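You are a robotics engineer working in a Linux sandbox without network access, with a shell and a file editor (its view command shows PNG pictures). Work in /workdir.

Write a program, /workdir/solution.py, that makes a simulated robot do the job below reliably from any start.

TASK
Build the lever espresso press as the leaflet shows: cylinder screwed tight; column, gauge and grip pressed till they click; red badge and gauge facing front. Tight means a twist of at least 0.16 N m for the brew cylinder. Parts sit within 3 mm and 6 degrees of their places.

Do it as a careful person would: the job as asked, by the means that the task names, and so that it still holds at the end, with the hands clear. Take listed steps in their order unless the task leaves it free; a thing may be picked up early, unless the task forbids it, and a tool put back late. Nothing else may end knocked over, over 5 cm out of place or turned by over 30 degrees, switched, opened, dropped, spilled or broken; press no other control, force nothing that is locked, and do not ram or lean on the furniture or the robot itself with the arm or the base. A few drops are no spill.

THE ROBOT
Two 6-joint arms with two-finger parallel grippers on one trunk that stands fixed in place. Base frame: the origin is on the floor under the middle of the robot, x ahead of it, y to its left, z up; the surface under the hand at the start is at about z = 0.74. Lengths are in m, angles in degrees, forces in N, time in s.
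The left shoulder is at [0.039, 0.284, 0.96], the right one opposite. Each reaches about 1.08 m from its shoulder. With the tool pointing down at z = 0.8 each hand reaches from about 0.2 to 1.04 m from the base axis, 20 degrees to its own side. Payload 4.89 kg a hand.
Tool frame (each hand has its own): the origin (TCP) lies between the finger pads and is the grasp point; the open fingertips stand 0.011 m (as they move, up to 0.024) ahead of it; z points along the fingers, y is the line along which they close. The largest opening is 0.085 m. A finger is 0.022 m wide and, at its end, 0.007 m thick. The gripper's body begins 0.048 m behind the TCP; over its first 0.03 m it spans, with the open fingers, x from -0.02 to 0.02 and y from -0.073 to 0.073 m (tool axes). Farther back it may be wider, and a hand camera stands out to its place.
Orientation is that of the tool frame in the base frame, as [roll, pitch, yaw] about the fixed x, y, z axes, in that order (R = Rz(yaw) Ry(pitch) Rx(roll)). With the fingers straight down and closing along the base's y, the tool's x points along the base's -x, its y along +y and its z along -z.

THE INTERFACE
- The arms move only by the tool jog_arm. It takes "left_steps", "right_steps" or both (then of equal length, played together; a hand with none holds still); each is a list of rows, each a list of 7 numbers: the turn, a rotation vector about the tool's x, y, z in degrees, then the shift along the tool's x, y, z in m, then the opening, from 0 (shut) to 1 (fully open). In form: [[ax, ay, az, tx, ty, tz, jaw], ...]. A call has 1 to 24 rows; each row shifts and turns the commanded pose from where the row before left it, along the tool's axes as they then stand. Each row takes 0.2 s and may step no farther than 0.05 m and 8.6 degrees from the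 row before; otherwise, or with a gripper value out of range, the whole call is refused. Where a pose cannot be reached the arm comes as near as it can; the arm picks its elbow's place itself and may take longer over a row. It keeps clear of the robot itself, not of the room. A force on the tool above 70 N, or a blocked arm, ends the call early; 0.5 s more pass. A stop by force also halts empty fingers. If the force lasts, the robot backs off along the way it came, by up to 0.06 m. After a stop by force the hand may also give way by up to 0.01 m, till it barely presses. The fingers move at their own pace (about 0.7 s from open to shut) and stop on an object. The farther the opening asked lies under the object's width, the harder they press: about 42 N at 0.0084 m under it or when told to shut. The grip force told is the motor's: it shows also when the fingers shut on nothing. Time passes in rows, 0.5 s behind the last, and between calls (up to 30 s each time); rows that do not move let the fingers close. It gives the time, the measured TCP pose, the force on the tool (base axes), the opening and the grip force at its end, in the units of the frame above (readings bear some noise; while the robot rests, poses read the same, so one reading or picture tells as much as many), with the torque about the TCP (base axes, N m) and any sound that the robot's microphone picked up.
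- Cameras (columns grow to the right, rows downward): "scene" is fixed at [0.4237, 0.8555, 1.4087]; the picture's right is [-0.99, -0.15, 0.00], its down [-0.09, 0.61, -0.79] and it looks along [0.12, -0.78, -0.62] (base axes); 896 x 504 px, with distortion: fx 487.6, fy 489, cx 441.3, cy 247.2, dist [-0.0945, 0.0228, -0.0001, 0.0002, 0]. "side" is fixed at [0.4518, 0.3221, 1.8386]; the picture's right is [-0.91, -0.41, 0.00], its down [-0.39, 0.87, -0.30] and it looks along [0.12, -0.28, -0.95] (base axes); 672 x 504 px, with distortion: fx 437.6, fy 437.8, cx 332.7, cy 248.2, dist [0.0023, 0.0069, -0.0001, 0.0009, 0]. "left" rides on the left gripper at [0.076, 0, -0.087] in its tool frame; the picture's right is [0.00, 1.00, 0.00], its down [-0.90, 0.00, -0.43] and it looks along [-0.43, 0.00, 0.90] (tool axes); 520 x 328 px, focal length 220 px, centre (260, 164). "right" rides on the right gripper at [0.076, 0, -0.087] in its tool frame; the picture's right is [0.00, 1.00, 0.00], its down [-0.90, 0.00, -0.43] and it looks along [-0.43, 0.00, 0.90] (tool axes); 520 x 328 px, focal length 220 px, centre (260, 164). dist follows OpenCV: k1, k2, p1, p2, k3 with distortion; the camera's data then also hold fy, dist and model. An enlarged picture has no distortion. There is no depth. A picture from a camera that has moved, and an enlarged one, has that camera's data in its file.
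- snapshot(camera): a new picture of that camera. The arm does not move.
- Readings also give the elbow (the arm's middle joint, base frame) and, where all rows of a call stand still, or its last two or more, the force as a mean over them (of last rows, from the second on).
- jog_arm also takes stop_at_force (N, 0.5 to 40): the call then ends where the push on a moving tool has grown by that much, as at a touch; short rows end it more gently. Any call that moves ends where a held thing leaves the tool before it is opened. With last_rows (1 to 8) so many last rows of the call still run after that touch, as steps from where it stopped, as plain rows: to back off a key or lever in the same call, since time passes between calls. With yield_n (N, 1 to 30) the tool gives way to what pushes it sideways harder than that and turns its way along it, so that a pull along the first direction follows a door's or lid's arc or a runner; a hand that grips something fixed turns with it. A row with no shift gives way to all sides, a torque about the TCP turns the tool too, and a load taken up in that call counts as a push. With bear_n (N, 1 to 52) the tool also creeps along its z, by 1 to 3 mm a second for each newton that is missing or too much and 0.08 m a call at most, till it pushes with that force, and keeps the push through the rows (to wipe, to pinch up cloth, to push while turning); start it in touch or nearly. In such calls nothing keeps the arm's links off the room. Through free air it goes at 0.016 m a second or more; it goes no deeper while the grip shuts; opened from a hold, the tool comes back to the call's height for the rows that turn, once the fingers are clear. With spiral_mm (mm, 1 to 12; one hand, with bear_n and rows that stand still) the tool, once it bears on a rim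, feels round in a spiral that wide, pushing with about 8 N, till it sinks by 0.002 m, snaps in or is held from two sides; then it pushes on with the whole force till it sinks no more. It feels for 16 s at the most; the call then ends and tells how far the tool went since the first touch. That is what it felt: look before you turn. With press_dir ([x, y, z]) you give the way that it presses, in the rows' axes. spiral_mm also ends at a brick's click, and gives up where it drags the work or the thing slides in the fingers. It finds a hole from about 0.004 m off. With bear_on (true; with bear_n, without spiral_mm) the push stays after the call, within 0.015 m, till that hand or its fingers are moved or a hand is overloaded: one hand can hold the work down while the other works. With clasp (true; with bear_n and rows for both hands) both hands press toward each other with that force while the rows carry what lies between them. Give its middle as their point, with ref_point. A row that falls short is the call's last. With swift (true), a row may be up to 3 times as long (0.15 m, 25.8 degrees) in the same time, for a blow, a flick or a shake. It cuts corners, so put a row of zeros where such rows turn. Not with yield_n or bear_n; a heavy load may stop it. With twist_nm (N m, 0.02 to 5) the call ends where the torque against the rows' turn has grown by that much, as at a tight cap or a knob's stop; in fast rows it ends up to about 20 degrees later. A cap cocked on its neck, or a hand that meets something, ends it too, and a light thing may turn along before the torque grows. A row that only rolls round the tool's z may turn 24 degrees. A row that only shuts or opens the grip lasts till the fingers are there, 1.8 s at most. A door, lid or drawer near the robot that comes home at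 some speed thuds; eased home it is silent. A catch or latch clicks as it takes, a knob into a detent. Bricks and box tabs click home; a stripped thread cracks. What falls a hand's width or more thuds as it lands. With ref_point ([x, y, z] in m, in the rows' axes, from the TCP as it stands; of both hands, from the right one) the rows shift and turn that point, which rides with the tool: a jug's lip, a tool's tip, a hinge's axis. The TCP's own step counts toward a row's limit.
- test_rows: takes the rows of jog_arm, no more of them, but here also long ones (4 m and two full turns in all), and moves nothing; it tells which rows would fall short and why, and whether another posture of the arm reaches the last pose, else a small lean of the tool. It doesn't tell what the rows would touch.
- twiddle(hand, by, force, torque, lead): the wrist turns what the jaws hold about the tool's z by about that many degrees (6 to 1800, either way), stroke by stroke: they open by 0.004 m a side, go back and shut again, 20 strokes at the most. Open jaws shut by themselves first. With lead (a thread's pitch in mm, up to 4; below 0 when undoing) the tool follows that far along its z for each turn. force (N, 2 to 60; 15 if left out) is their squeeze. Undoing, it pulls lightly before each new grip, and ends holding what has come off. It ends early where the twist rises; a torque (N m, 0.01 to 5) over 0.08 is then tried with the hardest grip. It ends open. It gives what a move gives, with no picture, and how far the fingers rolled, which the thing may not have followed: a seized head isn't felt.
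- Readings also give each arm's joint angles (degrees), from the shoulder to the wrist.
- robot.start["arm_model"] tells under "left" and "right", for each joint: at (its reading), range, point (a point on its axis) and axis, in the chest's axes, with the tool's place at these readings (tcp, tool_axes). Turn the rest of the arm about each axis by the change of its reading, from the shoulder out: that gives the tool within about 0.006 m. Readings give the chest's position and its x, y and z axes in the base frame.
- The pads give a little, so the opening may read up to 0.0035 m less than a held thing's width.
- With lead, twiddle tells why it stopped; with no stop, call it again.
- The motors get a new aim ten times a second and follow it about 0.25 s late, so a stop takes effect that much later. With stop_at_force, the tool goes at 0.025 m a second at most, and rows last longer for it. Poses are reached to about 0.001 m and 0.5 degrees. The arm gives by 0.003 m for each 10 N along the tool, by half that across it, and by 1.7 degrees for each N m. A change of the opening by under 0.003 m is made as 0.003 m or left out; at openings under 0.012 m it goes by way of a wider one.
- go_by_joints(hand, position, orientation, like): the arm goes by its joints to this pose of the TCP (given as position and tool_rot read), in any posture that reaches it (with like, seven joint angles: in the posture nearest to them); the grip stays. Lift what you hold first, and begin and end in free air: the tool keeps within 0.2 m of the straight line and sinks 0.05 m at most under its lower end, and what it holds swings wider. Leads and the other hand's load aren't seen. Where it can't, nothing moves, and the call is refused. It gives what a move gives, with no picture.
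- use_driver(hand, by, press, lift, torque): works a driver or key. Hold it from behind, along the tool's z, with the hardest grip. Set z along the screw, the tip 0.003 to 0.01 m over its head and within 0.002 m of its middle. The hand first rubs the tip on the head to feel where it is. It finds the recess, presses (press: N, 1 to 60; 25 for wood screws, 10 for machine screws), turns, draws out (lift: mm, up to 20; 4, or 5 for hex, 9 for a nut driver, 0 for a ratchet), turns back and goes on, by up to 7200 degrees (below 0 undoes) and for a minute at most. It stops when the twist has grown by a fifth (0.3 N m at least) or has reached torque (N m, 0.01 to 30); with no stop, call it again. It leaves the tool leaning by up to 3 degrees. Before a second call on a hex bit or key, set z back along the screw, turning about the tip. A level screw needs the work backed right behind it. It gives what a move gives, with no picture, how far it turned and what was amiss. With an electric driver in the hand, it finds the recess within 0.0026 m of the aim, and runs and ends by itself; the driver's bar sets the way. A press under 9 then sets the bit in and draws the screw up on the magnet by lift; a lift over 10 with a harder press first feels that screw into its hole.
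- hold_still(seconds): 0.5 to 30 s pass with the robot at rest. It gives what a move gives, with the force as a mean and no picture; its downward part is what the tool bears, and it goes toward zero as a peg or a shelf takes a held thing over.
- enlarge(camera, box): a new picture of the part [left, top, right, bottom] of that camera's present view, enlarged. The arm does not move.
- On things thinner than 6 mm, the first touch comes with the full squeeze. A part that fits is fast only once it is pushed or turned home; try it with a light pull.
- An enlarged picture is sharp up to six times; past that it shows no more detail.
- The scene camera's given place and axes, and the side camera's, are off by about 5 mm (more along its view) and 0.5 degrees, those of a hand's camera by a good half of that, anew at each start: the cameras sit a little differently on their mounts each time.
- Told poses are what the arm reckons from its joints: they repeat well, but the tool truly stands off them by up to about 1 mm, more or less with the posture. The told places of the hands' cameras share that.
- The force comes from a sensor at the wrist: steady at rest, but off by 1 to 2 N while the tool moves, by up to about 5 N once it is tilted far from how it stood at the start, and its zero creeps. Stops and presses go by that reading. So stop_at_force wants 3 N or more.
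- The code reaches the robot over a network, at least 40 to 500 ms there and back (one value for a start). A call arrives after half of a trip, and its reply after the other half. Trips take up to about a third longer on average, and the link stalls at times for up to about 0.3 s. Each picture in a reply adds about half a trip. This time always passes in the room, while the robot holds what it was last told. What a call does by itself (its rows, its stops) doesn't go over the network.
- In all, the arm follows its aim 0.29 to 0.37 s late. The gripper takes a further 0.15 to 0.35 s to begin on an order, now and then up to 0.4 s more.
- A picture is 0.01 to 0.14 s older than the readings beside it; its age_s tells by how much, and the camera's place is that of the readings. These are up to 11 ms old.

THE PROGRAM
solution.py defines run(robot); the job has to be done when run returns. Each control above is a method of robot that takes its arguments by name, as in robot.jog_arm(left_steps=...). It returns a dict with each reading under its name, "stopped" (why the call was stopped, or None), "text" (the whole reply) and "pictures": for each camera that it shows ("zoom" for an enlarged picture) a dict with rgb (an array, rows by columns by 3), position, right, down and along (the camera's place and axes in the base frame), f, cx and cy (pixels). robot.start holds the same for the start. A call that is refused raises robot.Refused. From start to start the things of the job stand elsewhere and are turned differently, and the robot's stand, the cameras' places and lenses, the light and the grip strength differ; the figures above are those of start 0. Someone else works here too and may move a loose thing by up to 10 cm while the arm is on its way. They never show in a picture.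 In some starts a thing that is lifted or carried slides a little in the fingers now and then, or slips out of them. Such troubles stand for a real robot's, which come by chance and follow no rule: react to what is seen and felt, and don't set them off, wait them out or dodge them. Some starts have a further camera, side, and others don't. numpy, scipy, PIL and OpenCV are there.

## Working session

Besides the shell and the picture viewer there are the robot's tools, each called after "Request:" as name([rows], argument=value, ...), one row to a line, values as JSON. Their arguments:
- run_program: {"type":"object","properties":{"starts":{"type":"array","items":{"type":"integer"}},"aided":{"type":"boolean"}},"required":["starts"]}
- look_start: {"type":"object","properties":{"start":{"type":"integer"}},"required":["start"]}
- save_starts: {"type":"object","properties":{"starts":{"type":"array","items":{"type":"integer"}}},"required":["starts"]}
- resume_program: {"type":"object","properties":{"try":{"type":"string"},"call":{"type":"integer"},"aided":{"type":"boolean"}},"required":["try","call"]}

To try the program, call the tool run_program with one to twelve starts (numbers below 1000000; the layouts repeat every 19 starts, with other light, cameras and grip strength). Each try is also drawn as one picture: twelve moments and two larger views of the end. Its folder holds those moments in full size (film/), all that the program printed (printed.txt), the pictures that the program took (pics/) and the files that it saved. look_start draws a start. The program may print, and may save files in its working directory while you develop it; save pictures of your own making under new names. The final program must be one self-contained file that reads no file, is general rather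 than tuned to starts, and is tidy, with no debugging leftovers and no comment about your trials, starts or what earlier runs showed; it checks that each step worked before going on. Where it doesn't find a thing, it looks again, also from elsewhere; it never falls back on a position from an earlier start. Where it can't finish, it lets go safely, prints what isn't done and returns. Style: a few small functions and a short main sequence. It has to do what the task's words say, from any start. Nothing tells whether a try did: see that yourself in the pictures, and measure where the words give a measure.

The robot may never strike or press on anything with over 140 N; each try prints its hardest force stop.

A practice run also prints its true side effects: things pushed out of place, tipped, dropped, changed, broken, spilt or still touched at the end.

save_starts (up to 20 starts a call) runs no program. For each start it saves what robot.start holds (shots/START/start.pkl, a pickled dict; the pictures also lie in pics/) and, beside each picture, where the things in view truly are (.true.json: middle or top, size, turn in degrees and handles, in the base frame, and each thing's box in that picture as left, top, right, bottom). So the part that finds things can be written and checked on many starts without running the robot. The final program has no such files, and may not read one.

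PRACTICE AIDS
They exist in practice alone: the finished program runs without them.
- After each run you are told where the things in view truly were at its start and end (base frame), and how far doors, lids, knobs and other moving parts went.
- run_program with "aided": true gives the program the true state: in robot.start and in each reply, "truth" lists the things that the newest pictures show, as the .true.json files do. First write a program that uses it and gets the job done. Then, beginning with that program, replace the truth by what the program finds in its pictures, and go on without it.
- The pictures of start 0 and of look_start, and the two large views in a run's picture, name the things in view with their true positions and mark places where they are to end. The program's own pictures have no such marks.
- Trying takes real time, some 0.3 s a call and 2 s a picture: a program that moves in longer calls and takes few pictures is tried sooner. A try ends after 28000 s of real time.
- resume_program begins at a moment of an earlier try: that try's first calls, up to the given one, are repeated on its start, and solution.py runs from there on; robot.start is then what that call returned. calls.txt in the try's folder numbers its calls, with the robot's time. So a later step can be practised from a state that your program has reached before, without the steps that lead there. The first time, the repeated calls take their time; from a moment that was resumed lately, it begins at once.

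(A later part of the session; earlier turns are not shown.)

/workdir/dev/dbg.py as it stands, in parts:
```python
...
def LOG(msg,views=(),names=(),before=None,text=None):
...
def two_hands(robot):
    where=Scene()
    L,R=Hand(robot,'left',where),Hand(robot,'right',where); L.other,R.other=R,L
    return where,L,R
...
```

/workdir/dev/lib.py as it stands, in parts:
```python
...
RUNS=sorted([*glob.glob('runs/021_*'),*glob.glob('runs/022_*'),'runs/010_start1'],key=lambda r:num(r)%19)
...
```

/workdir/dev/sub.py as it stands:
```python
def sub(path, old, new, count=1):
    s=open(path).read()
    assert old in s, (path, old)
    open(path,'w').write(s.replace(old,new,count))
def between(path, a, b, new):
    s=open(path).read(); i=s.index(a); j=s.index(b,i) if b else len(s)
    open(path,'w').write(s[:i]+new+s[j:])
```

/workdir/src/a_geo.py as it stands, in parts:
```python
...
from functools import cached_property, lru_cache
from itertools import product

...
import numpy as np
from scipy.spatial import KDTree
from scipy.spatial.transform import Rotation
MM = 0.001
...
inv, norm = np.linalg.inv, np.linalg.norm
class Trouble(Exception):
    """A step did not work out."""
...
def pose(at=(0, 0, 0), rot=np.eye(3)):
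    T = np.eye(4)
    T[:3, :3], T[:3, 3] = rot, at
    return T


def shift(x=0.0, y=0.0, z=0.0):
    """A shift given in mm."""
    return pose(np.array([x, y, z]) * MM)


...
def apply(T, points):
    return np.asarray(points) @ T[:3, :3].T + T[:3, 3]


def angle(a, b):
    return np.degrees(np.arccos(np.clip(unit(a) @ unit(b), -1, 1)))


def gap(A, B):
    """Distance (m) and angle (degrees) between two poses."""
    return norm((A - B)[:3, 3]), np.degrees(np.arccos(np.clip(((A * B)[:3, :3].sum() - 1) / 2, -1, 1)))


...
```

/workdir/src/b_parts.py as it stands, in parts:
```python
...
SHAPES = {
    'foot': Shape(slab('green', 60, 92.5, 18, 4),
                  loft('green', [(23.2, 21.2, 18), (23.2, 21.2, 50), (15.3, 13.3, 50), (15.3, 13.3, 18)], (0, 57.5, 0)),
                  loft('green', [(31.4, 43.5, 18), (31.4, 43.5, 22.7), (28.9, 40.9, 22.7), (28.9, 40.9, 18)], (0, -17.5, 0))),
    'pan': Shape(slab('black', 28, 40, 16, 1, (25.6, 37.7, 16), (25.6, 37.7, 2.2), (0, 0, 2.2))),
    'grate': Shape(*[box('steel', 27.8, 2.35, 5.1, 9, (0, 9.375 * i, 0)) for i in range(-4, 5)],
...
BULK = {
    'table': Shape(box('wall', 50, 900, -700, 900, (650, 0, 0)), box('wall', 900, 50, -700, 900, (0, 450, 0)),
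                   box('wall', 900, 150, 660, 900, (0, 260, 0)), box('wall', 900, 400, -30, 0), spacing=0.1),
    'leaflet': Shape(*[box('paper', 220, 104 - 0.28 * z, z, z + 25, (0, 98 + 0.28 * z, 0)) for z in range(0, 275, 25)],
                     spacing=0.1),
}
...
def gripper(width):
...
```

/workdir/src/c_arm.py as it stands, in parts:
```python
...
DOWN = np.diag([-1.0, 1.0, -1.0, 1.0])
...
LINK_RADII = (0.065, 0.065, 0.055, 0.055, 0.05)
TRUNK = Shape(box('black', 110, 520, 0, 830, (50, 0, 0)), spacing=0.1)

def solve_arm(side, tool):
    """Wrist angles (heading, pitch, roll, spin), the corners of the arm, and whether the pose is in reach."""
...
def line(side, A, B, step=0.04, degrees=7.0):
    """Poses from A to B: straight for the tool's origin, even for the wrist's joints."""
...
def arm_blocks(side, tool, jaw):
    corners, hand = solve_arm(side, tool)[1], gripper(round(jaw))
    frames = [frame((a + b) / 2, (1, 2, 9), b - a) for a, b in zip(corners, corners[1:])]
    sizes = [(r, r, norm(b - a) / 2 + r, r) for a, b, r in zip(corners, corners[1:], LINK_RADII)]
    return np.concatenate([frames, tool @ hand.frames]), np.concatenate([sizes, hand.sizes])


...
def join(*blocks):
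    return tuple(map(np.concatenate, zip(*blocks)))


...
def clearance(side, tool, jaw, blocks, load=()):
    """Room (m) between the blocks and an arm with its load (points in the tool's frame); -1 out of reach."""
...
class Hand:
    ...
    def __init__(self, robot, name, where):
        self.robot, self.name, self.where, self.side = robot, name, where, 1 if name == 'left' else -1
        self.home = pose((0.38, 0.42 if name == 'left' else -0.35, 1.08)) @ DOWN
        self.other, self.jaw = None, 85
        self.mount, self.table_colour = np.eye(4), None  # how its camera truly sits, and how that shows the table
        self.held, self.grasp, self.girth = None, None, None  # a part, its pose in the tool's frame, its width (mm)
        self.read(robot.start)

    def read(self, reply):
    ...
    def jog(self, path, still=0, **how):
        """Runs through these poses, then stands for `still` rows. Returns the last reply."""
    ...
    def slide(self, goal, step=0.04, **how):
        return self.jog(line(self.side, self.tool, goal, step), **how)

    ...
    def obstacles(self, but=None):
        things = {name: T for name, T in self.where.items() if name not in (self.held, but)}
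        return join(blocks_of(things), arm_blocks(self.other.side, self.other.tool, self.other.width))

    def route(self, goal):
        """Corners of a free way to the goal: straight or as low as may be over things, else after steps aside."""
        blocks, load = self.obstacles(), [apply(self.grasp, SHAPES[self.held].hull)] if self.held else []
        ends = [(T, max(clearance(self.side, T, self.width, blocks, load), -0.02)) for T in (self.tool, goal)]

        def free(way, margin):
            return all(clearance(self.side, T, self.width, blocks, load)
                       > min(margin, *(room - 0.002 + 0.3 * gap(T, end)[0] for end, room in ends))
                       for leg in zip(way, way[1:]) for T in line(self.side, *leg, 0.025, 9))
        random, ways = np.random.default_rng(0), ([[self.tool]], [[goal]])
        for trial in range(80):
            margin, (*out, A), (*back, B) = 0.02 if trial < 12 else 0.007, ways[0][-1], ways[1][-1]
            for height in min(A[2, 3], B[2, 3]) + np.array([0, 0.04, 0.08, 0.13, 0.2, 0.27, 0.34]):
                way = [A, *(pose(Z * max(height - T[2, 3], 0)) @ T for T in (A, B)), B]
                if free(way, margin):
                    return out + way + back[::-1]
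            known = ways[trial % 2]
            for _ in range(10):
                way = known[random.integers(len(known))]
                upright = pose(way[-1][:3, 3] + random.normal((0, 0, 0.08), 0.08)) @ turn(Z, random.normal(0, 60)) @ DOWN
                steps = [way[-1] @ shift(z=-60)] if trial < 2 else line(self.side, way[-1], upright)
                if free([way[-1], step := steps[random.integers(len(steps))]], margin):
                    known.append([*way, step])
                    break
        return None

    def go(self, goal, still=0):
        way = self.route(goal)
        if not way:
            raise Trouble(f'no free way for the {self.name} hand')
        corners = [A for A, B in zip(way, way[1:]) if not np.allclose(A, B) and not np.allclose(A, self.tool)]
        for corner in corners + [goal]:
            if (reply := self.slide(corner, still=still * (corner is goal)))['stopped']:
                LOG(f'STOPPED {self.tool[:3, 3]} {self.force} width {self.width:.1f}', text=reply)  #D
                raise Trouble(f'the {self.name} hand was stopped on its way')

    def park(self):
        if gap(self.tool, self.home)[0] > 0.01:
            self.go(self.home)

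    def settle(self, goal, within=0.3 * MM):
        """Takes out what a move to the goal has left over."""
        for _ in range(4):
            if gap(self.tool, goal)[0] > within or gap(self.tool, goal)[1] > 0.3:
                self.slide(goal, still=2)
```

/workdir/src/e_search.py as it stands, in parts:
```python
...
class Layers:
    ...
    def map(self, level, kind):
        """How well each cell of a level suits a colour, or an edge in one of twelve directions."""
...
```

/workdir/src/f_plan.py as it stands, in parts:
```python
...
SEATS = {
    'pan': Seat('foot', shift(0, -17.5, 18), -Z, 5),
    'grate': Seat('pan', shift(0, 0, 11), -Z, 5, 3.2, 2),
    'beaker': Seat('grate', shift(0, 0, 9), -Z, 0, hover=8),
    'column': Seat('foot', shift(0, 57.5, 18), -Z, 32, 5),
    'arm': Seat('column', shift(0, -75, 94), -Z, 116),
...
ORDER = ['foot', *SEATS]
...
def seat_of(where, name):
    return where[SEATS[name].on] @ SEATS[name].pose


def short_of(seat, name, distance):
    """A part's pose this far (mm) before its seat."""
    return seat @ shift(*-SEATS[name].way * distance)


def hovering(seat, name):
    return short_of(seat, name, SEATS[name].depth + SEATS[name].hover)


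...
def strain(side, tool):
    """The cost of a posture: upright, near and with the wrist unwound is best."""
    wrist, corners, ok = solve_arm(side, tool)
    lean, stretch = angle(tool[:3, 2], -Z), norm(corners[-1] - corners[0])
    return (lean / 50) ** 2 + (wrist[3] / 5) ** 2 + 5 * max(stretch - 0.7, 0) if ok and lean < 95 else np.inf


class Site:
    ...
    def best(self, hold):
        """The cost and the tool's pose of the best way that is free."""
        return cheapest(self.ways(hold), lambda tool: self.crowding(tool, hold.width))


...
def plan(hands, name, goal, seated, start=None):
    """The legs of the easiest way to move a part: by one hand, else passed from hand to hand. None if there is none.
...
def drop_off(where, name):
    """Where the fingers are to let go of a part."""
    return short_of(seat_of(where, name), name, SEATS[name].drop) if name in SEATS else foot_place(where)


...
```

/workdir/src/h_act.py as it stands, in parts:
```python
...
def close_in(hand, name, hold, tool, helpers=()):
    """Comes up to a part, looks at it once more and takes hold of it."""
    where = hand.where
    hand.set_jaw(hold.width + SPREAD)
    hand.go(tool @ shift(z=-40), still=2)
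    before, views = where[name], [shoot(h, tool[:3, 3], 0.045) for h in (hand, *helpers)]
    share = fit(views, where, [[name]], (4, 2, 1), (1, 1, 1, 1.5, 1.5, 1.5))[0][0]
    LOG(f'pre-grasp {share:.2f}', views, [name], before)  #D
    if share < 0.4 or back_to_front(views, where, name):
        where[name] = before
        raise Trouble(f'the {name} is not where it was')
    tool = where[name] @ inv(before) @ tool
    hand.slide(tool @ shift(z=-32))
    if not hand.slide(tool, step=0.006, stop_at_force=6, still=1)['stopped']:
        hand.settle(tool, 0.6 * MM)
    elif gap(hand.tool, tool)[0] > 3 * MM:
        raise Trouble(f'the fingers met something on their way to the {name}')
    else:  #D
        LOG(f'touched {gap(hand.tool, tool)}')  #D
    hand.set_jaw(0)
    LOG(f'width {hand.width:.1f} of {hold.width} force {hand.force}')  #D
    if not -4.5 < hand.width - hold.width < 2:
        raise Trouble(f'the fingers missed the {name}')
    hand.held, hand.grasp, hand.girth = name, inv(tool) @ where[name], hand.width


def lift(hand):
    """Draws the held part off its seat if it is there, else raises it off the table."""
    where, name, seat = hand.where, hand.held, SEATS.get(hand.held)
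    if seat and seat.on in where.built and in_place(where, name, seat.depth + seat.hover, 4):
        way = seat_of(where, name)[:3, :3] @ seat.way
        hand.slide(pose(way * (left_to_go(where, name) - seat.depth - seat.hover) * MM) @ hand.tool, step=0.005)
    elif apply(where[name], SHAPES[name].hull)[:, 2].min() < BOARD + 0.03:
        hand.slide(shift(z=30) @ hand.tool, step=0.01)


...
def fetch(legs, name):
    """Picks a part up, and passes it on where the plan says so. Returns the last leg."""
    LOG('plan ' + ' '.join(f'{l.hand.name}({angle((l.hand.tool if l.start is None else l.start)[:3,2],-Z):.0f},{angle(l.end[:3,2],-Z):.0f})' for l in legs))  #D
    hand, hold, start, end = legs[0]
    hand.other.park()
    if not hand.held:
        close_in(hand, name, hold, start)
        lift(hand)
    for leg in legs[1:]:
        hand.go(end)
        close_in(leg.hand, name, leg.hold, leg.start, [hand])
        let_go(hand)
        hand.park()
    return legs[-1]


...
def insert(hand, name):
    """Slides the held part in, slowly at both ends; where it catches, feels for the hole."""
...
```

View /workdir/runs/027_start9/film.png

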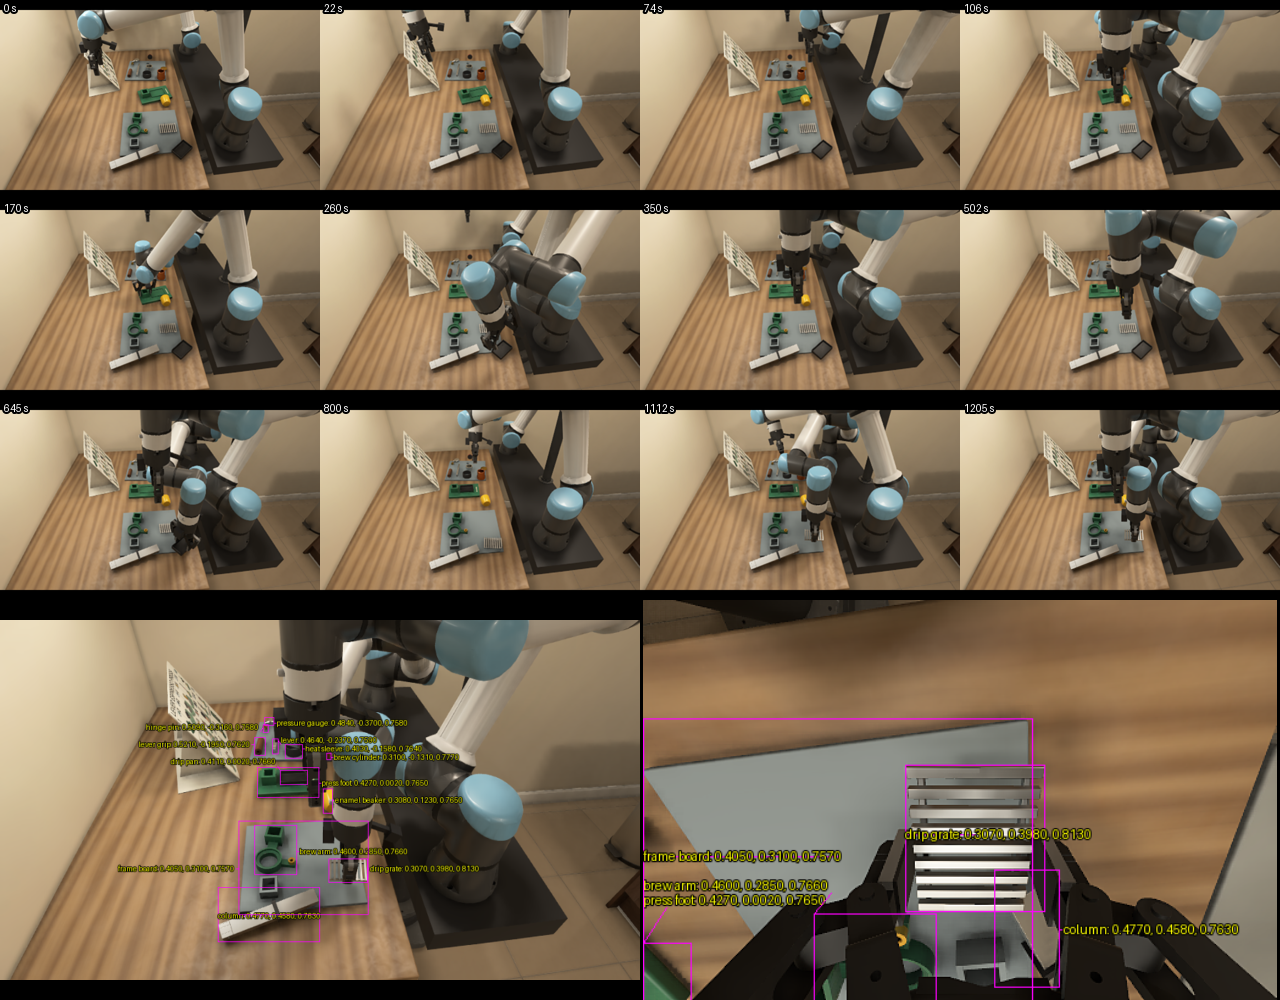

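```bash
cd /workdir && sed -n '121,128p;274,278p' runs/027_start9/calls.txt | cut -c1-260; ls runs/027_start8/*.jpg | sed 's/.*\///' | tr '\n' ' ' | cut -c1-900
```

```text
121 370.9 s jog_arm
122 372.6 s jog_arm
123 373.6 s jog_arm
124 374.6 s jog_arm
125 375.6 s jog_arm
126 376.7 s jog_arm
127 378.7 s jog_arm
128 380.1 s jog_arm
274 776.1 s jog_arm
275 778.5 s jog_arm
276 779.9 s jog_arm
277 781.9 s jog_arm
278 783.3 s jog_arm
v0060_foot_inspect.jpg v0063_foot_pre-grasp.jpg v0078_foot_inspect.jpg v0083_pan_inspect.jpg v0086_pan_pre-grasp.jpg v0100_pan_line.jpg v0107_pan_line.jpg v0119_pan_check.jpg v0124_grate_inspect.jpg v0128_grate_inspect.jpg v0131_grate_pre-grasp.jpg v0143_grate_inspect.jpg v0149_grate_inspect.jpg v0152_grate_pre-grasp.jpg v0168_grate_inspect.jpg v0174_grate_inspect.jpg v0180_grate_wide.jpg v0184_grate_inspect.jpg v0219_grate_wide.jpg v0223_grate_inspect.jpg v0227_grate_inspect.jpg v0231_grate_inspect.jpg v0237_grate_wide.jpg v0241_grate_inspect.jpg v0276_grate_wide.jpg v0280_grate_inspect.jpg v0284_grate_inspect.jpg v0289_grate_inspect.jpg v0294_grate_inspect.jpg v0300_grate_wide.jpg v0304_grate_inspect.jpg v0339_grate_wide.jpg v0343_grate_inspect.jpg v0347_grate_inspect.jpg v0353_grate_wide.jpg v0357_grate_inspect.jpg v0361_grate_inspect.jpg v0365_grate_inspect.jpg v0369_grate_inspect.jp
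```

```bash
cd /workdir && python3 -c "
import cv2,numpy as np
a=[cv2.imread(f'runs/027_start8/{f}') for f in ('v0174_grate_inspect.jpg','v0369_grate_inspect.jpg')]
b=[cv2.imread(f'runs/027_start9/{f}') for f in ('v0120_pan_pre-grasp.jpg','v0273_grate_pre-grasp.jpg')]
cv2.imwrite('/tmp/m.png',np.vstack([*a,np.hstack(b)]))"
```

```text
(no output)
```

View /tmp/m.png

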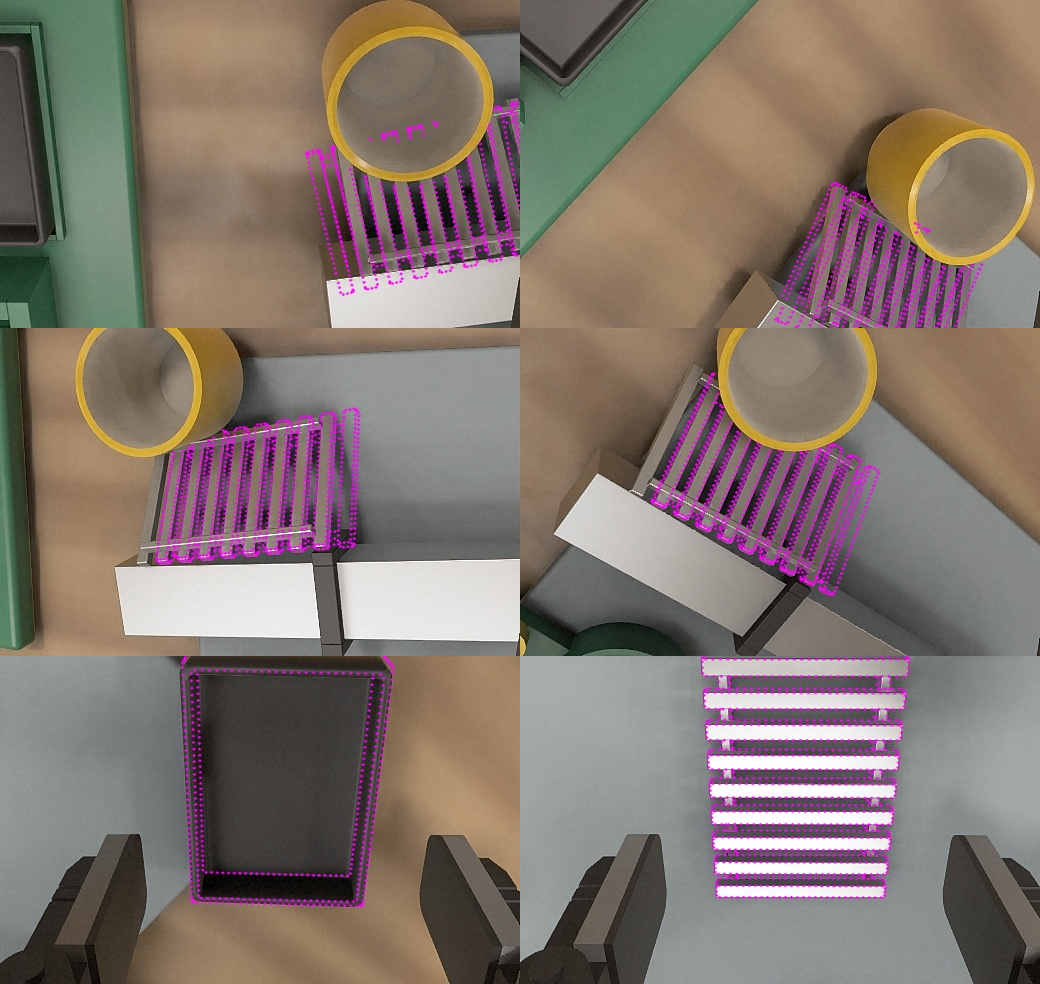

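```bash
cd /workdir && cp -r src bak/src_027
export OMP_NUM_THREADS=1 OPENBLAS_NUM_THREADS=1; cat dev/plan.py; python3 - <<'E'
import sys; sys.path.insert(0,'dev')
from sub import *
sub('src/f_plan.py',"""    \"\"\"The cost of a posture: upright, near and with the wrist unwound is best.\"\"\"
    wrist, corners, ok = solve_arm(side, tool)
    lean, stretch = angle(tool[:3, 2], -Z), norm(corners[-1] - corners[0])
    return (lean / 50) ** 2 + (wrist[3] / 5) ** 2 + 5 * max(stretch - 0.7, 0) if ok and lean < 95 else np.inf
""","""    \"\"\"The cost of a posture: upright, near, on the arm's own side and with the wrist unwound is best.\"\"\"
    wrist, corners, ok = solve_arm(side, tool)
    lean, stretch, across = angle(tool[:3, 2], -Z), norm(corners[-1] - corners[0]), -side * corners[-1, 1]
    if not ok or lean > 95:
        return np.inf
    return (lean / 50) ** 2 + (wrist[3] / 5) ** 2 + 5 * max(stretch - 0.7, 0) + 12 * max(across - 0.15, 0)
""")
sub('src/c_arm.py',"""        self.home = pose((0.38, 0.42 if name == 'left' else -0.35, 1.08)) @ DOWN
""","""        self.homes = [pose(at) @ DOWN for at in HOMES[name]]
""")
sub('src/c_arm.py',"""TRUNK = Shape""","""HOMES = {'left': [(0.38, 0.42, 1.08), (0.3, 0.75, 1.08)], 'right': [(0.38, -0.35, 1.08), (0.5, -0.42, 1.4)]}
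TRUNK = Shape""")
sub('src/c_arm.py',"""    def park(self):
        if gap(self.tool, self.home)[0] > 0.01:
            self.go(self.home)
""","""    def park(self, *tools):
        \"\"\"Goes to rest: farther off where the other hand would be near, as it stands or at these poses.\"\"\"
        blocks = join(*(arm_blocks(-self.side, T, 85) for T in (self.other.tool, *tools)))
        home = max(self.homes, key=lambda T: min(clearance(self.side, T, 85, blocks), 0.06))
        if gap(self.tool, home)[0] > 0.01:
            self.go(home)
""")
sub('src/h_act.py',"""    hand.other.park()
    if not hand.held:
        close_in""","""    hand.other.park(start, start @ shift(z=-100))
    if not hand.held:
        close_in""")
sub('src/h_act.py',"""    if not hand.slide(tool, step=0.006, stop_at_force=6, still=1)['stopped']:
        hand.settle(tool, 0.6 * MM)
    elif gap(hand.tool, tool)[0] > 3 * MM:
        raise Trouble(f'the fingers met something on their way to the {name}')
    else:  #D
        LOG(f'touched {gap(hand.tool, tool)}')  #D
""","""    if not hand.slide(tool, step=0.006, stop_at_force=6, still=1)['stopped']:
        hand.settle(tool, 0.6 * MM)
    else:  #D
        LOG(f'touched {gap(hand.tool, tool)}')  #D
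    if gap(hand.tool, tool)[0] > 3 * MM:
        raise Trouble(f'the fingers did not get to the {name}')
""")
E
grep -n "\.home\b" src/* dev/*.py | cut -c1-140
```

```text
exec(open('dev/lib.py').read())
only=[int(a) for a in sys.argv[2:]]
say=lambda p:(''.join(f"{l.hand.name[0]}({angle(l.start[:3,2],-Z):.0f},{angle(l.end[:3,2],-Z):.0f})" for l in p) if p else 'NONE')
for run in RUNS[int(sys.argv[1])::2] if not only else [r for r in RUNS if num(r) in only]:
    truth,where,L,R,views=load(run); out=[]; del views
    for name in ORDER:
        t0=time.time(); goal=drop_off(where,name)
        if in_the_way(where,name): out.append(f'{name} under {in_the_way(where,name)}')
        p=plan((L,R),name,goal,name!='foot')
        if not p or len(p)>1 and name!='gauge' or angle(p[0].start[:3,2],-Z)>20 and name!='arm' or time.time()-t0>6: out.append(f"{name[:4]}:"+say(p)+(f"[{time.time()-t0:.0f}s]" if time.time()-t0>6 else ''))
        if not p:
            t0=time.time()
            for P in free_places(where,name):
                a=plan((L,R),name,shift(z=3)@P,False); b=a and plan((L,R),name,goal,True,P)
                if b: out.append(f'via{P[:2,3]} {say(a)} {say(b)} [{time.time()-t0:.0f}s]'); break
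        where[name]=seat_of(where,name) if name!='foot' else goal
        where.built.append(name)
    print(num(run),*out,flush=True)
dev/drops.py:8:    where,L,R=two_hands(Rb); where.update(GT[RUNS[rng.integers(19)]][0]); L.tool,R.tool=L.home,R.home
dev/e4.py:5:        R.go(R.home); robot.tag='survey'
dev/e4.py:12:            h.slide(h.home)
dev/e4.py:23:            h.go(h.home)
dev/e5.py:14:            hand.other.go(hand.other.home)
dev/g_act_old.py:9:        hand.go(hand.home)
dev/g_act_old.py:17:        hand.go(hand.home)
dev/g_act_old.py:29:        hand.go(hand.home)
dev/g_act_old.py:89:    hand.other.go(hand.other.home)
dev/g_act_old.py:96:        hand.go(hand.home)
dev/g_act_old.py:191:    hand.other.go(hand.other.home)
```

```bash
cd /workdir && export OMP_NUM_THREADS=1 OPENBLAS_NUM_THREADS=1; sed -i 's/L.home,R.home/L.homes[0],R.homes[0]/' dev/drops.py; python3 - <<'E'
import sys; sys.path.insert(0,'dev')
from sub import *
sub('src/a_geo.py',"from itertools import product","from itertools import product, takewhile")
sub('src/a_geo.py',"from scipy.spatial import KDTree","from scipy.ndimage import grey_dilation\nfrom scipy.spatial import KDTree")
sub('src/c_arm.py',"""    def route(self, goal):
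        \"\"\"Corners of a free way to the goal: straight or as low as may be over things, else after steps aside.\"\"\"
        blocks, load = self.obstacles(), [apply(self.grasp, SHAPES[self.held].hull)] if self.held else []
        ends = [(T, max(clearance(self.side, T, self.width, blocks, load), -0.02)) for T in (self.tool, goal)]

        def free(way, margin):
            return all(clearance(self.side, T, self.width, blocks, load)
                       > min(margin, *(room - 0.002 + 0.3 * gap(T, end)[0] for end, room in ends))
                       for leg in zip(way, way[1:]) for T in line(self.side, *leg, 0.025, 9))
        random, ways""","""    def room_test(self, *ends):
        \"\"\"A test of whether a pose leaves a margin round the arm and its load; less is asked near a move's ends.\"\"\"
        blocks, load = self.obstacles(), [apply(self.grasp, SHAPES[self.held].hull)] if self.held else []
        rooms = [(T, max(clearance(self.side, T, self.width, blocks, load), -0.02)) for T in ends]
        return lambda T, margin: (clearance(self.side, T, self.width, blocks, load)
                                  > min(margin, *(room - 0.002 + 0.3 * gap(T, end)[0] for end, room in rooms)))

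    def route(self, goal):
        \"\"\"Corners of a free way to the goal: straight or as low as may be over things, else after steps aside.\"\"\"
        roomy = self.room_test(self.tool, goal)

        def free(way, margin):
            return all(roomy(T, margin) for leg in zip(way, way[1:]) for T in line(self.side, *leg, 0.025, 9))
        random, ways""")
sub('src/c_arm.py',"""            if (reply := self.slide(corner, still=still * (corner is goal)))['stopped']:""",
"""            if (reply := self.slide(corner, CARRY if self.held else 0.04, still=still * (corner is goal)))['stopped']:""")
sub('src/c_arm.py',"""HOMES =""","""CARRY = 0.025  # m a row, with a load
HOMES =""")
open('src/c_arm.py','a').write('''

def relief(tris, centre, cell, half):
    """A height map of these triangles, `half` cells to each side of centre."""
    heights = np.full((2 * half + 1, 2 * half + 1), -9.0)
    for tri in tris[np.argsort(tris[..., 2].max(1))]:
        cv2.fillConvexPoly(heights, np.rint((tri - centre)[:, 1::-1] / cell).astype(int) + half, tri[:, 2].max())
    return heights


def cheapest_track(costs, leftover):
    """The cells from the middle of a grid to where the costs on the way, and what is left over there, are least."""
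    steps, middle = list(product((-1, 0, 1), repeat=2)), (len(costs) // 2,) * 2
    total = np.full(costs.shape, np.inf)
    total[middle] = 0
    for _ in costs:
        total = np.min([np.roll(total, step, (0, 1)) + costs * norm(step) for step in steps], 0)
    track = [np.unravel_index((total + leftover).argmin(), total.shape)]
    while track[-1] != middle:
        around = [tuple(np.add(track[-1], step) % len(costs)) for step in steps if any(step)]
        track.append(min(around, key=lambda cell: total[cell] + costs[track[-1]] * norm(np.subtract(cell, track[-1]))))
    return np.array(track[::-1])


def low_way(hand, goal, cell=5 * MM, half=110):
    """Poses that lift the load and carry it towards the goal: low, round other things and off the table's edge."""
    where, start, centre = hand.where, hand.tool, hand.tool[:3, 3]
    things = {name: apply(T, (SHAPES | BULK)[name].tris) for name, T in where.items()}
    own = np.vstack([things.pop(hand.held), apply(start, gripper(round(hand.width)).tris)])
    under, ground = relief(-own, -centre, cell, 40), relief(np.vstack(list(things.values())), centre, cell, half)
    humps = grey_dilation(cv2.dilate(ground, np.ones((5, 5))), footprint=under > -9, structure=under).clip(0, 1)
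    places = centre + np.moveaxis(np.mgrid[-half:half + 1, -half:half + 1, :1], 0, -1)[:, :, 0] * cell
    brink = (where['table'][0, 3] - 0.25 - places[..., 0]).clip(0)
    left = norm((places - goal[:3, 3])[..., :2], axis=2) * (0.03 + 1.5 * max(goal[2, 3] - centre[2], 0))
    costs = (0.01 + humps + cv2.GaussianBlur(humps, (0, 0), 3) + 0.2 * brink) * cell
    track = cheapest_track(costs, left + 0.3 * cv2.dilate(humps, np.ones((13, 13))) + 0.1 * brink)
    rises, way = np.maximum(humps[tuple(track.T)] + 0.015, 0.03), [start]
    for k in range(0, len(track) + 2, 3):
        T = pose(np.append((track[min(k, len(track) - 1)] - half) * cell, rises[max(k - 3, 0):k + 4].max())) @ start
        way += line(hand.side, way[-1], T, CARRY if k else 0.01)
    roomy = hand.room_test(start)
    return list(takewhile(lambda T: roomy(T, 4 * MM), way))
''')
sub('src/h_act.py',"""def lift(hand):
    \"\"\"Draws the held part off its seat if it is there, else raises it off the table.\"\"\"""","""def lift(hand, goal):
    \"\"\"Draws the held part off its seat if it is there, else takes it off the table and towards the goal.\"\"\"""")
sub('src/h_act.py',"""        hand.slide(shift(z=30) @ hand.tool, step=0.01)
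""","""        hand.jog(low_way(hand, goal))
""")
sub('src/h_act.py',"        lift(hand)\n    for leg","        lift(hand, end)\n    for leg")
sub('src/h_act.py',"                lift(hand)\n","                lift(hand, hand.tool)\n")
E
cat > dev/lowway.py <<'E'
# draws the low carrying ways of a layout
exec(open('dev/lib.py').read())
GT=pickle.load(open('dev/gt.pkl','rb'))
class Rb: start=pickle.load(open('shots/1/start.pkl','rb'))
ims=[]
for k in map(int,sys.argv[1:]):
    where,L,R=two_hands(Rb); where.update(GT[RUNS[k]][0]); L.tool,R.tool=L.homes[0],R.homes[0]
    c=np.array([.55,0,0]); im=relief(np.vstack([apply(T,(SHAPES|BULK)[n].tris) for n,T in where.items()]),c,.002,300)
    im=cv2.cvtColor(((im-.73).clip(0,.08)*3000).astype(np.uint8),cv2.COLOR_GRAY2BGR); out=[]
    for name in ORDER:
        goal=drop_off(where,name); p=plan((L,R),name,goal,name!='foot')
        if p:
            h,hold,a,b=p[0]; h.tool=a; h.width=hold.width; h.held=name; h.grasp=inv(a)@where[name]; t0=time.time()
            h.other.tool=max(h.other.homes,key=lambda T:min(clearance(-h.side,T,85,arm_blocks(h.side,a,85)),.06))
            w=low_way(h,b); t1=time.time(); h.tool=w[-1]
            r=h.route(b if len(p)>1 or name=='foot' else hovering(short_of(b@h.grasp,name,-SEATS[name].drop),name)@inv(h.grasp))
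            for A,B in zip(w,w[1:]):
                z=(B[2,3]-a[2,3])*1000; cv2.line(im,*[((T[1::-1,3]-c[1::-1])/.002+300).astype(int) for T in(A,B)],(0,255,0) if z<32 else (0,200,255) if z<50 else (0,0,255),1)
            out.append(f"{name[:4]}{h.name[0]}{len(p)} {len(w)}r {max(T[2,3] for T in w)*1000-a[2,3]*1000:.0f}mm {t1-t0:.1f}s"+('' if r and len(r)==4 else f' ROUTE {r and len(r)}'))
            h.held=None; h.tool=h.homes[0]; h.width=85; h.other.tool=h.other.homes[0]
        else: out.append(name+' NONE')
        where[name]=seat_of(where,name) if name!='foot' else goal; where.built.append(name)
    print(k,' | '.join(out),flush=True); ims.append(im[110:520][::-1,::-1])
cv2.imwrite(f'/tmp/low{sys.argv[1]}.png',np.vstack(ims))
E
(timeout 500 python3 dev/lowway.py 6 9 & timeout 500 python3 dev/lowway.py 8 13; wait); python3 -c "
import cv2,numpy as np; cv2.imwrite('/tmp/m.png',np.hstack([cv2.imread('/tmp/low6.png'),cv2.imread('/tmp/low8.png')]))"
```

```text
[ WARN:0@0.011] global loadsave.cpp:275 findDecoder imread_('/tmp/low6.png'): can't open/read file: check file path/integrity
[ WARN:0@0.011] global loadsave.cpp:275 findDecoder imread_('/tmp/low8.png'): can't open/read file: check file path/integrity
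Traceback (most recent call last):
  File "<string>", line 2, in <module>
    import cv2,numpy as np; cv2.imwrite('/tmp/m.png',np.hstack([cv2.imread('/tmp/low6.png'),cv2.imread('/tmp/low8.png')]))
                            ~~~~~~~~~~~^^^^^^^^^^^^^^^^^^^^^^^^^^^^^^^^^^^^^^^^^^^^^^^^^^^^^^^^^^^^^^^^^^^^^^^^^^^^^^^^^^^
cv2.error: OpenCV(4.12.0) :-1: error: (-5:Bad argument) in function 'imwrite'
> Overload resolution failed:
>  - img data type = object is not supported
>  - Expected Ptr<cv::UMat> for argument 'img'
```

View /tmp/m.png

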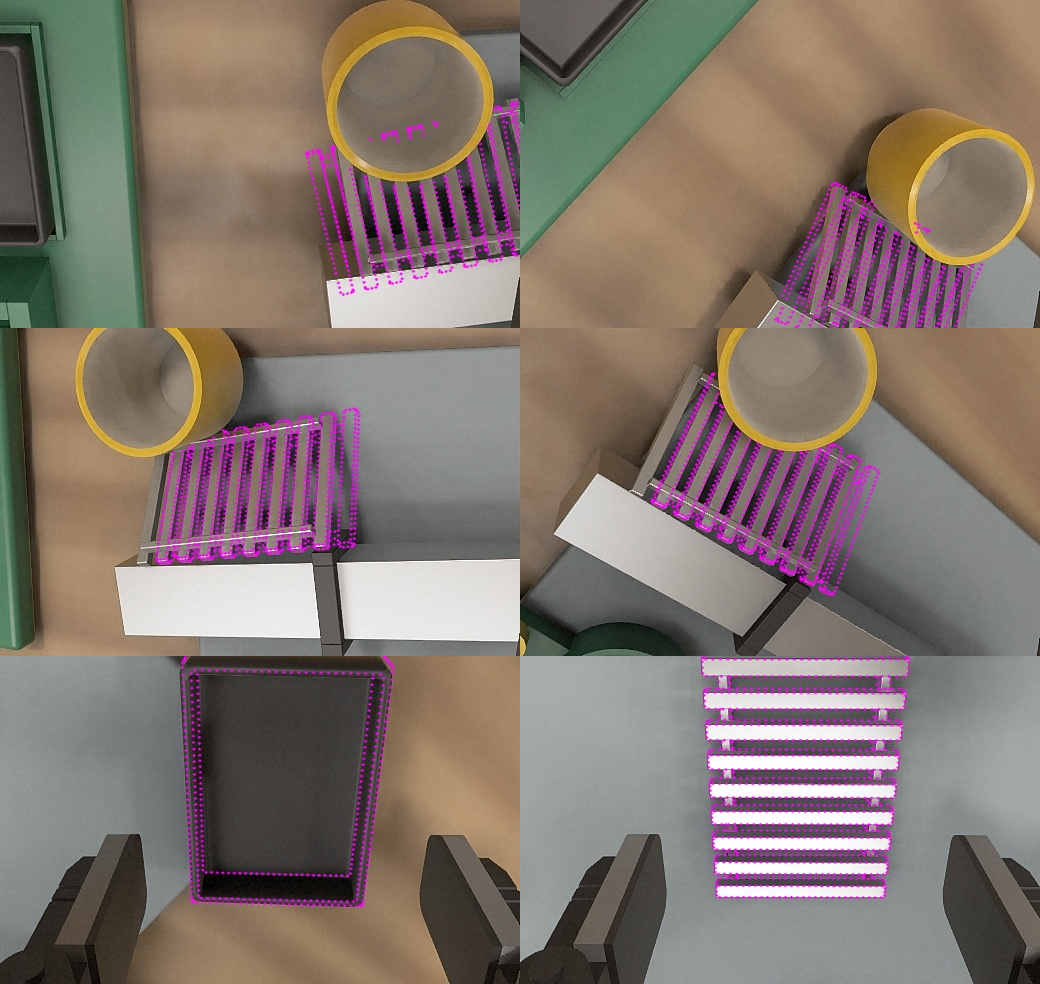

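```bash
cd /workdir; export OMP_NUM_THREADS=1 OPENBLAS_NUM_THREADS=1; timeout 100 python3 -X faulthandler -c "
import faulthandler,sys; faulthandler.dump_traceback_later(40,exit=True); sys.argv=['x','6']; exec(open('dev/lowway.py').read())" 2>&1 | tail -12
```

```text
Timeout (0:00:40)!
Thread 0x00007f4d3a2ba780 (most recent call first):
  <invalid frame>
```

```bash
cd /workdir && export OMP_NUM_THREADS=1 OPENBLAS_NUM_THREADS=1; timeout -s INT 25 python3 dev/lowway.py 6 2>&1 | tail -12 | cut -c1-160
```

```text
Traceback (most recent call last):
  File "/workdir/dev/lowway.py", line 15, in <module>
    w=low_way(h,b); t1=time.time(); h.tool=w[-1]
  File "<string>", line 486, in low_way
  File "<string>", line 471, in cheapest_track
  File "<string>", line 471, in <lambda>
KeyboardInterrupt
```

```bash
cd /workdir && export OMP_NUM_THREADS=1 OPENBLAS_NUM_THREADS=1; cat > /tmp/t.py <<'E'
src=open('dev/lowway.py').read().replace("ims=[]","""ims=[]
def cheapest_track(costs,left):
    print(costs.shape,costs.dtype,costs.min(),costs.max(),np.isnan(costs).sum(),left.shape,left.min(),left.max(),np.isnan(left).sum(),np.unravel_index(left.argmin(),left.shape)); sys.exit()
""")
exec(src)
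E
timeout -s INT 25 python3 /tmp/t.py 6 2>&1 | tail -5 | cut -c1-200
```

```text
(221, 221) float64 5.0546617244484806e-05 0.009049910105092294 0 (221, 221) 0.003130154120521655 0.2966175035961595 0 (np.int64(110), np.int64(108))
```

```bash
cd /workdir && export OMP_NUM_THREADS=1 OPENBLAS_NUM_THREADS=1; cat > /tmp/t.py <<'E'
src=open('dev/lowway.py').read().replace("ims=[]","""ims=[]
import re
_s=open('src/c_arm.py').read(); _s=_s[_s.index('def cheapest_track'):_s.index('def low_way')]
exec(_s.replace("        around =","        if len(track)>300: print(name,track[:3],track[-4:],[total[c] for c in track[-4:]],costs.min(),leftover.min()); sys.exit()\\n        around ="))
""")
exec(src)
E
timeout -s INT 60 python3 /tmp/t.py 6 2>&1 | tail -5 | sed 's/np.int64//g; s/np.float64//g' | cut -c1-400
```

```text
pan [((127), (21)), ((128), (20)), ((128), (19))] [((126), (0)), ((125), (0)), ((126), (0)), ((125), (0))] [(0.006548085470832053), (0.006540942676214517), (0.006548085470832053), (0.006540942676214517)] 5e-05 0.008642031721119235
```

```bash
cd /workdir && export OMP_NUM_THREADS=1 OPENBLAS_NUM_THREADS=1; python3 - <<'E'
import sys; sys.path.insert(0,'dev')
from sub import *
between('src/c_arm.py',"    steps, middle = list(","def low_way",'''    steps, middle = np.array([*product((-1, 0, 1), repeat=2)]), len(costs) // 2
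    total, costs = np.full(costs.shape, np.inf), np.pad(costs[1:-1, 1:-1], 1, constant_values=1)
    total[middle, middle] = 0
    for _ in costs:
        ways = np.array([np.roll(total, step, (0, 1)) + costs * (norm(step) or 1) for step in steps])
        total = np.minimum(total, ways.min(0))
    track, came = [np.array(np.unravel_index((total + leftover).argmin(), total.shape))], steps[ways.argmin(0)]
    while (track[-1] != middle).any():
        track.append(track[-1] - came[tuple(track[-1])])
    return np.array(track[::-1])


''')
sub('src/c_arm.py',"costs = (0.01 + humps","costs = (0.015 + humps")
sub('src/c_arm.py',"(0.03 + 1.5 *","(0.04 + 1.5 *")
E
(timeout 200 python3 dev/lowway.py 6 9 & timeout 200 python3 dev/lowway.py 8 13; wait); python3 -c "
import cv2,numpy as np; cv2.imwrite('/tmp/m2.png',np.hstack([cv2.imread('/tmp/low6.png'),cv2.imread('/tmp/low8.png')]))"
```

```text
8 footr1 11r 30mm 0.4s | panl1 15r 30mm 0.3s | gratl1 8r 30mm 0.3s | beakl1 7r 30mm 0.3s | colul2 10r 30mm 0.3s | arml1 13r 30mm 0.3s | baskr1 19r 30mm 0.3s | platr1 12r 30mm 0.3s | cylir1 21r 30mm 0.3s | sleer1 9r 30mm 0.3s | pistr1 16r 30mm 0.3s | gaugr2 48r 34mm 0.3s | lever1 12r 30mm 0.3s | pinr1 21r 30mm 0.3s | gripr1 27r 30mm 0.3s
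6 footr1 6r 30mm 0.4s | panl1 11r 40mm 0.3s | gratl1 17r 58mm 0.3s | beakr1 11r 30mm 0.3s | colul2 2r 9mm 0.3s | arml1 15r 30mm 0.4s ROUTE 9 | baskr1 8r 45mm 0.3s | platr1 11r 30mm 0.3s | cylir1 23r 45mm 0.3s | sleer1 8r 30mm 0.3s | pistr1 14r 30mm 0.3s | gaugr2 18r 30mm 0.3s | lever1 12r 30mm 0.3s | pinr1 21r 30mm 0.3s | gripr1 30r 30mm 0.3s
13 footl1 8r 30mm 0.3s | panl1 23r 30mm 0.3s | gratl1 10r 30mm 0.3s | beakl1 18r 30mm 0.3s | colul2 1r 0mm 0.3s ROUTE 6 | arml1 13r 30mm 0.3s | baskr1 7r 30mm 0.3s | platr1 9r 30mm 0.3s | cylir1 17r 30mm 0.3s | sleer1 13r 30mm 0.3s | pistr2 47r 30mm 0.4s | gaugr1 35r 30mm 0.4s | lever1 13r 30mm 0.3s | pinr1 21r 30mm 0.3s | gripr1 29r 30mm 0.3sTraceback (most recent call last):
  File "/workdir/dev/lowway.py", line 15, in <module>
    w=low_way(h,b); t1=time.time(); h.tool=w[-1]
                                           ~^^^^
IndexError: list index out of range
[ WARN:0@0.007] global loadsave.cpp:275 findDecoder imread_('/tmp/low6.png'): can't open/read file: check file path/integrity
Traceback (most recent call last):
  File "<string>", line 2, in <module>
    import cv2,numpy as np; cv2.imwrite('/tmp/m2.png',np.hstack([cv2.imread('/tmp/low6.png'),cv2.imread('/tmp/low8.png')]))
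                                                      ~~~~~~~~~^^^^^^^^^^^^^^^^^^^^^^^^^^^^^^^^^^^^^^^^^^^^^^^^^^^^^^^^^^^
ValueError: all the input arrays must have same number of dimensions, but the array at index 0 has 1 dimension(s) and the array at index 1 has 3 dimension(s)
```

```bash
cd /workdir && export OMP_NUM_THREADS=1 OPENBLAS_NUM_THREADS=1; sed -i 's/w=low_way(h,b); t1=time.time(); h.tool=w\[-1\]/w=low_way(h,b); t1=time.time()\n            if len(w)<4: print(k,name,h.name,a[:3,3],rooms(h,a,h.width),"|",rooms(h,shift(z=20)@a,h.width),{n:round(room_between(where,apply(shift(z=18)@where[name],SHAPES[name].hull),n)*1000) for n in SHAPES if n!=name and room_between(where,apply(shift(z=18)@where[name],SHAPES[name].hull),n)<.008}); w=[a,*w]\n            h.tool=w[-1]/' dev/lowway.py; (timeout 200 python3 dev/lowway.py 6 9 & timeout 200 python3 dev/lowway.py 8 13; wait) | grep -v "^[68] foot\|^13 foot"; python3 -c "
import cv2,numpy as np; cv2.imwrite('/tmp/m2.png',np.hstack([cv2.imread('/tmp/low6.png'),cv2.imread('/tmp/low8.png')]))"
```

```text
6 column left [0.81 0.32 0.78] frame board:0.8 table:9.8 arm:96.4 | frame board:7.0 table:29.8 arm:103.3 {'frame board': 2}
13 column left [0.64 0.42 0.78] frame board:9.3 table:18.2 arm:120.1 | frame board:24.5 table:38.2 arm:126.3 {'frame board': 1}
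9 foot left [0.42 0.06 0.79] table:22.8 beaker:59.4 frame board:107.8 | table:42.8 beaker:68.7 frame board:112.2 {'beaker': 2}
9 pan right [0.27 0.43 0.78] other:-78.5 frame board:9.7 table:18.5 | other:-78.5 frame board:29.7 table:38.5 {}
9 footl1 3r 9mm 0.4s ROUTE 5 | panr1 1r 0mm 0.3s ROUTE None | gratl1 17r 30mm 0.3s | beakl1 10r 30mm 0.3s | colul1 18r 56mm 0.4s | arml1 10r 30mm 0.4s | baskr1 30r 30mm 0.3s | platl1 8r 30mm 0.3s ROUTE 6 | cylil1 25r 30mm 0.3s | sleer1 9r 30mm 0.3s | pistr2 6r 30mm 0.3s | gaugr2 56r 30mm 0.4s | lever1 8r 30mm 0.3s | pinr1 22r 30mm 0.3s | gripr1 23r 30mm 0.3s
```

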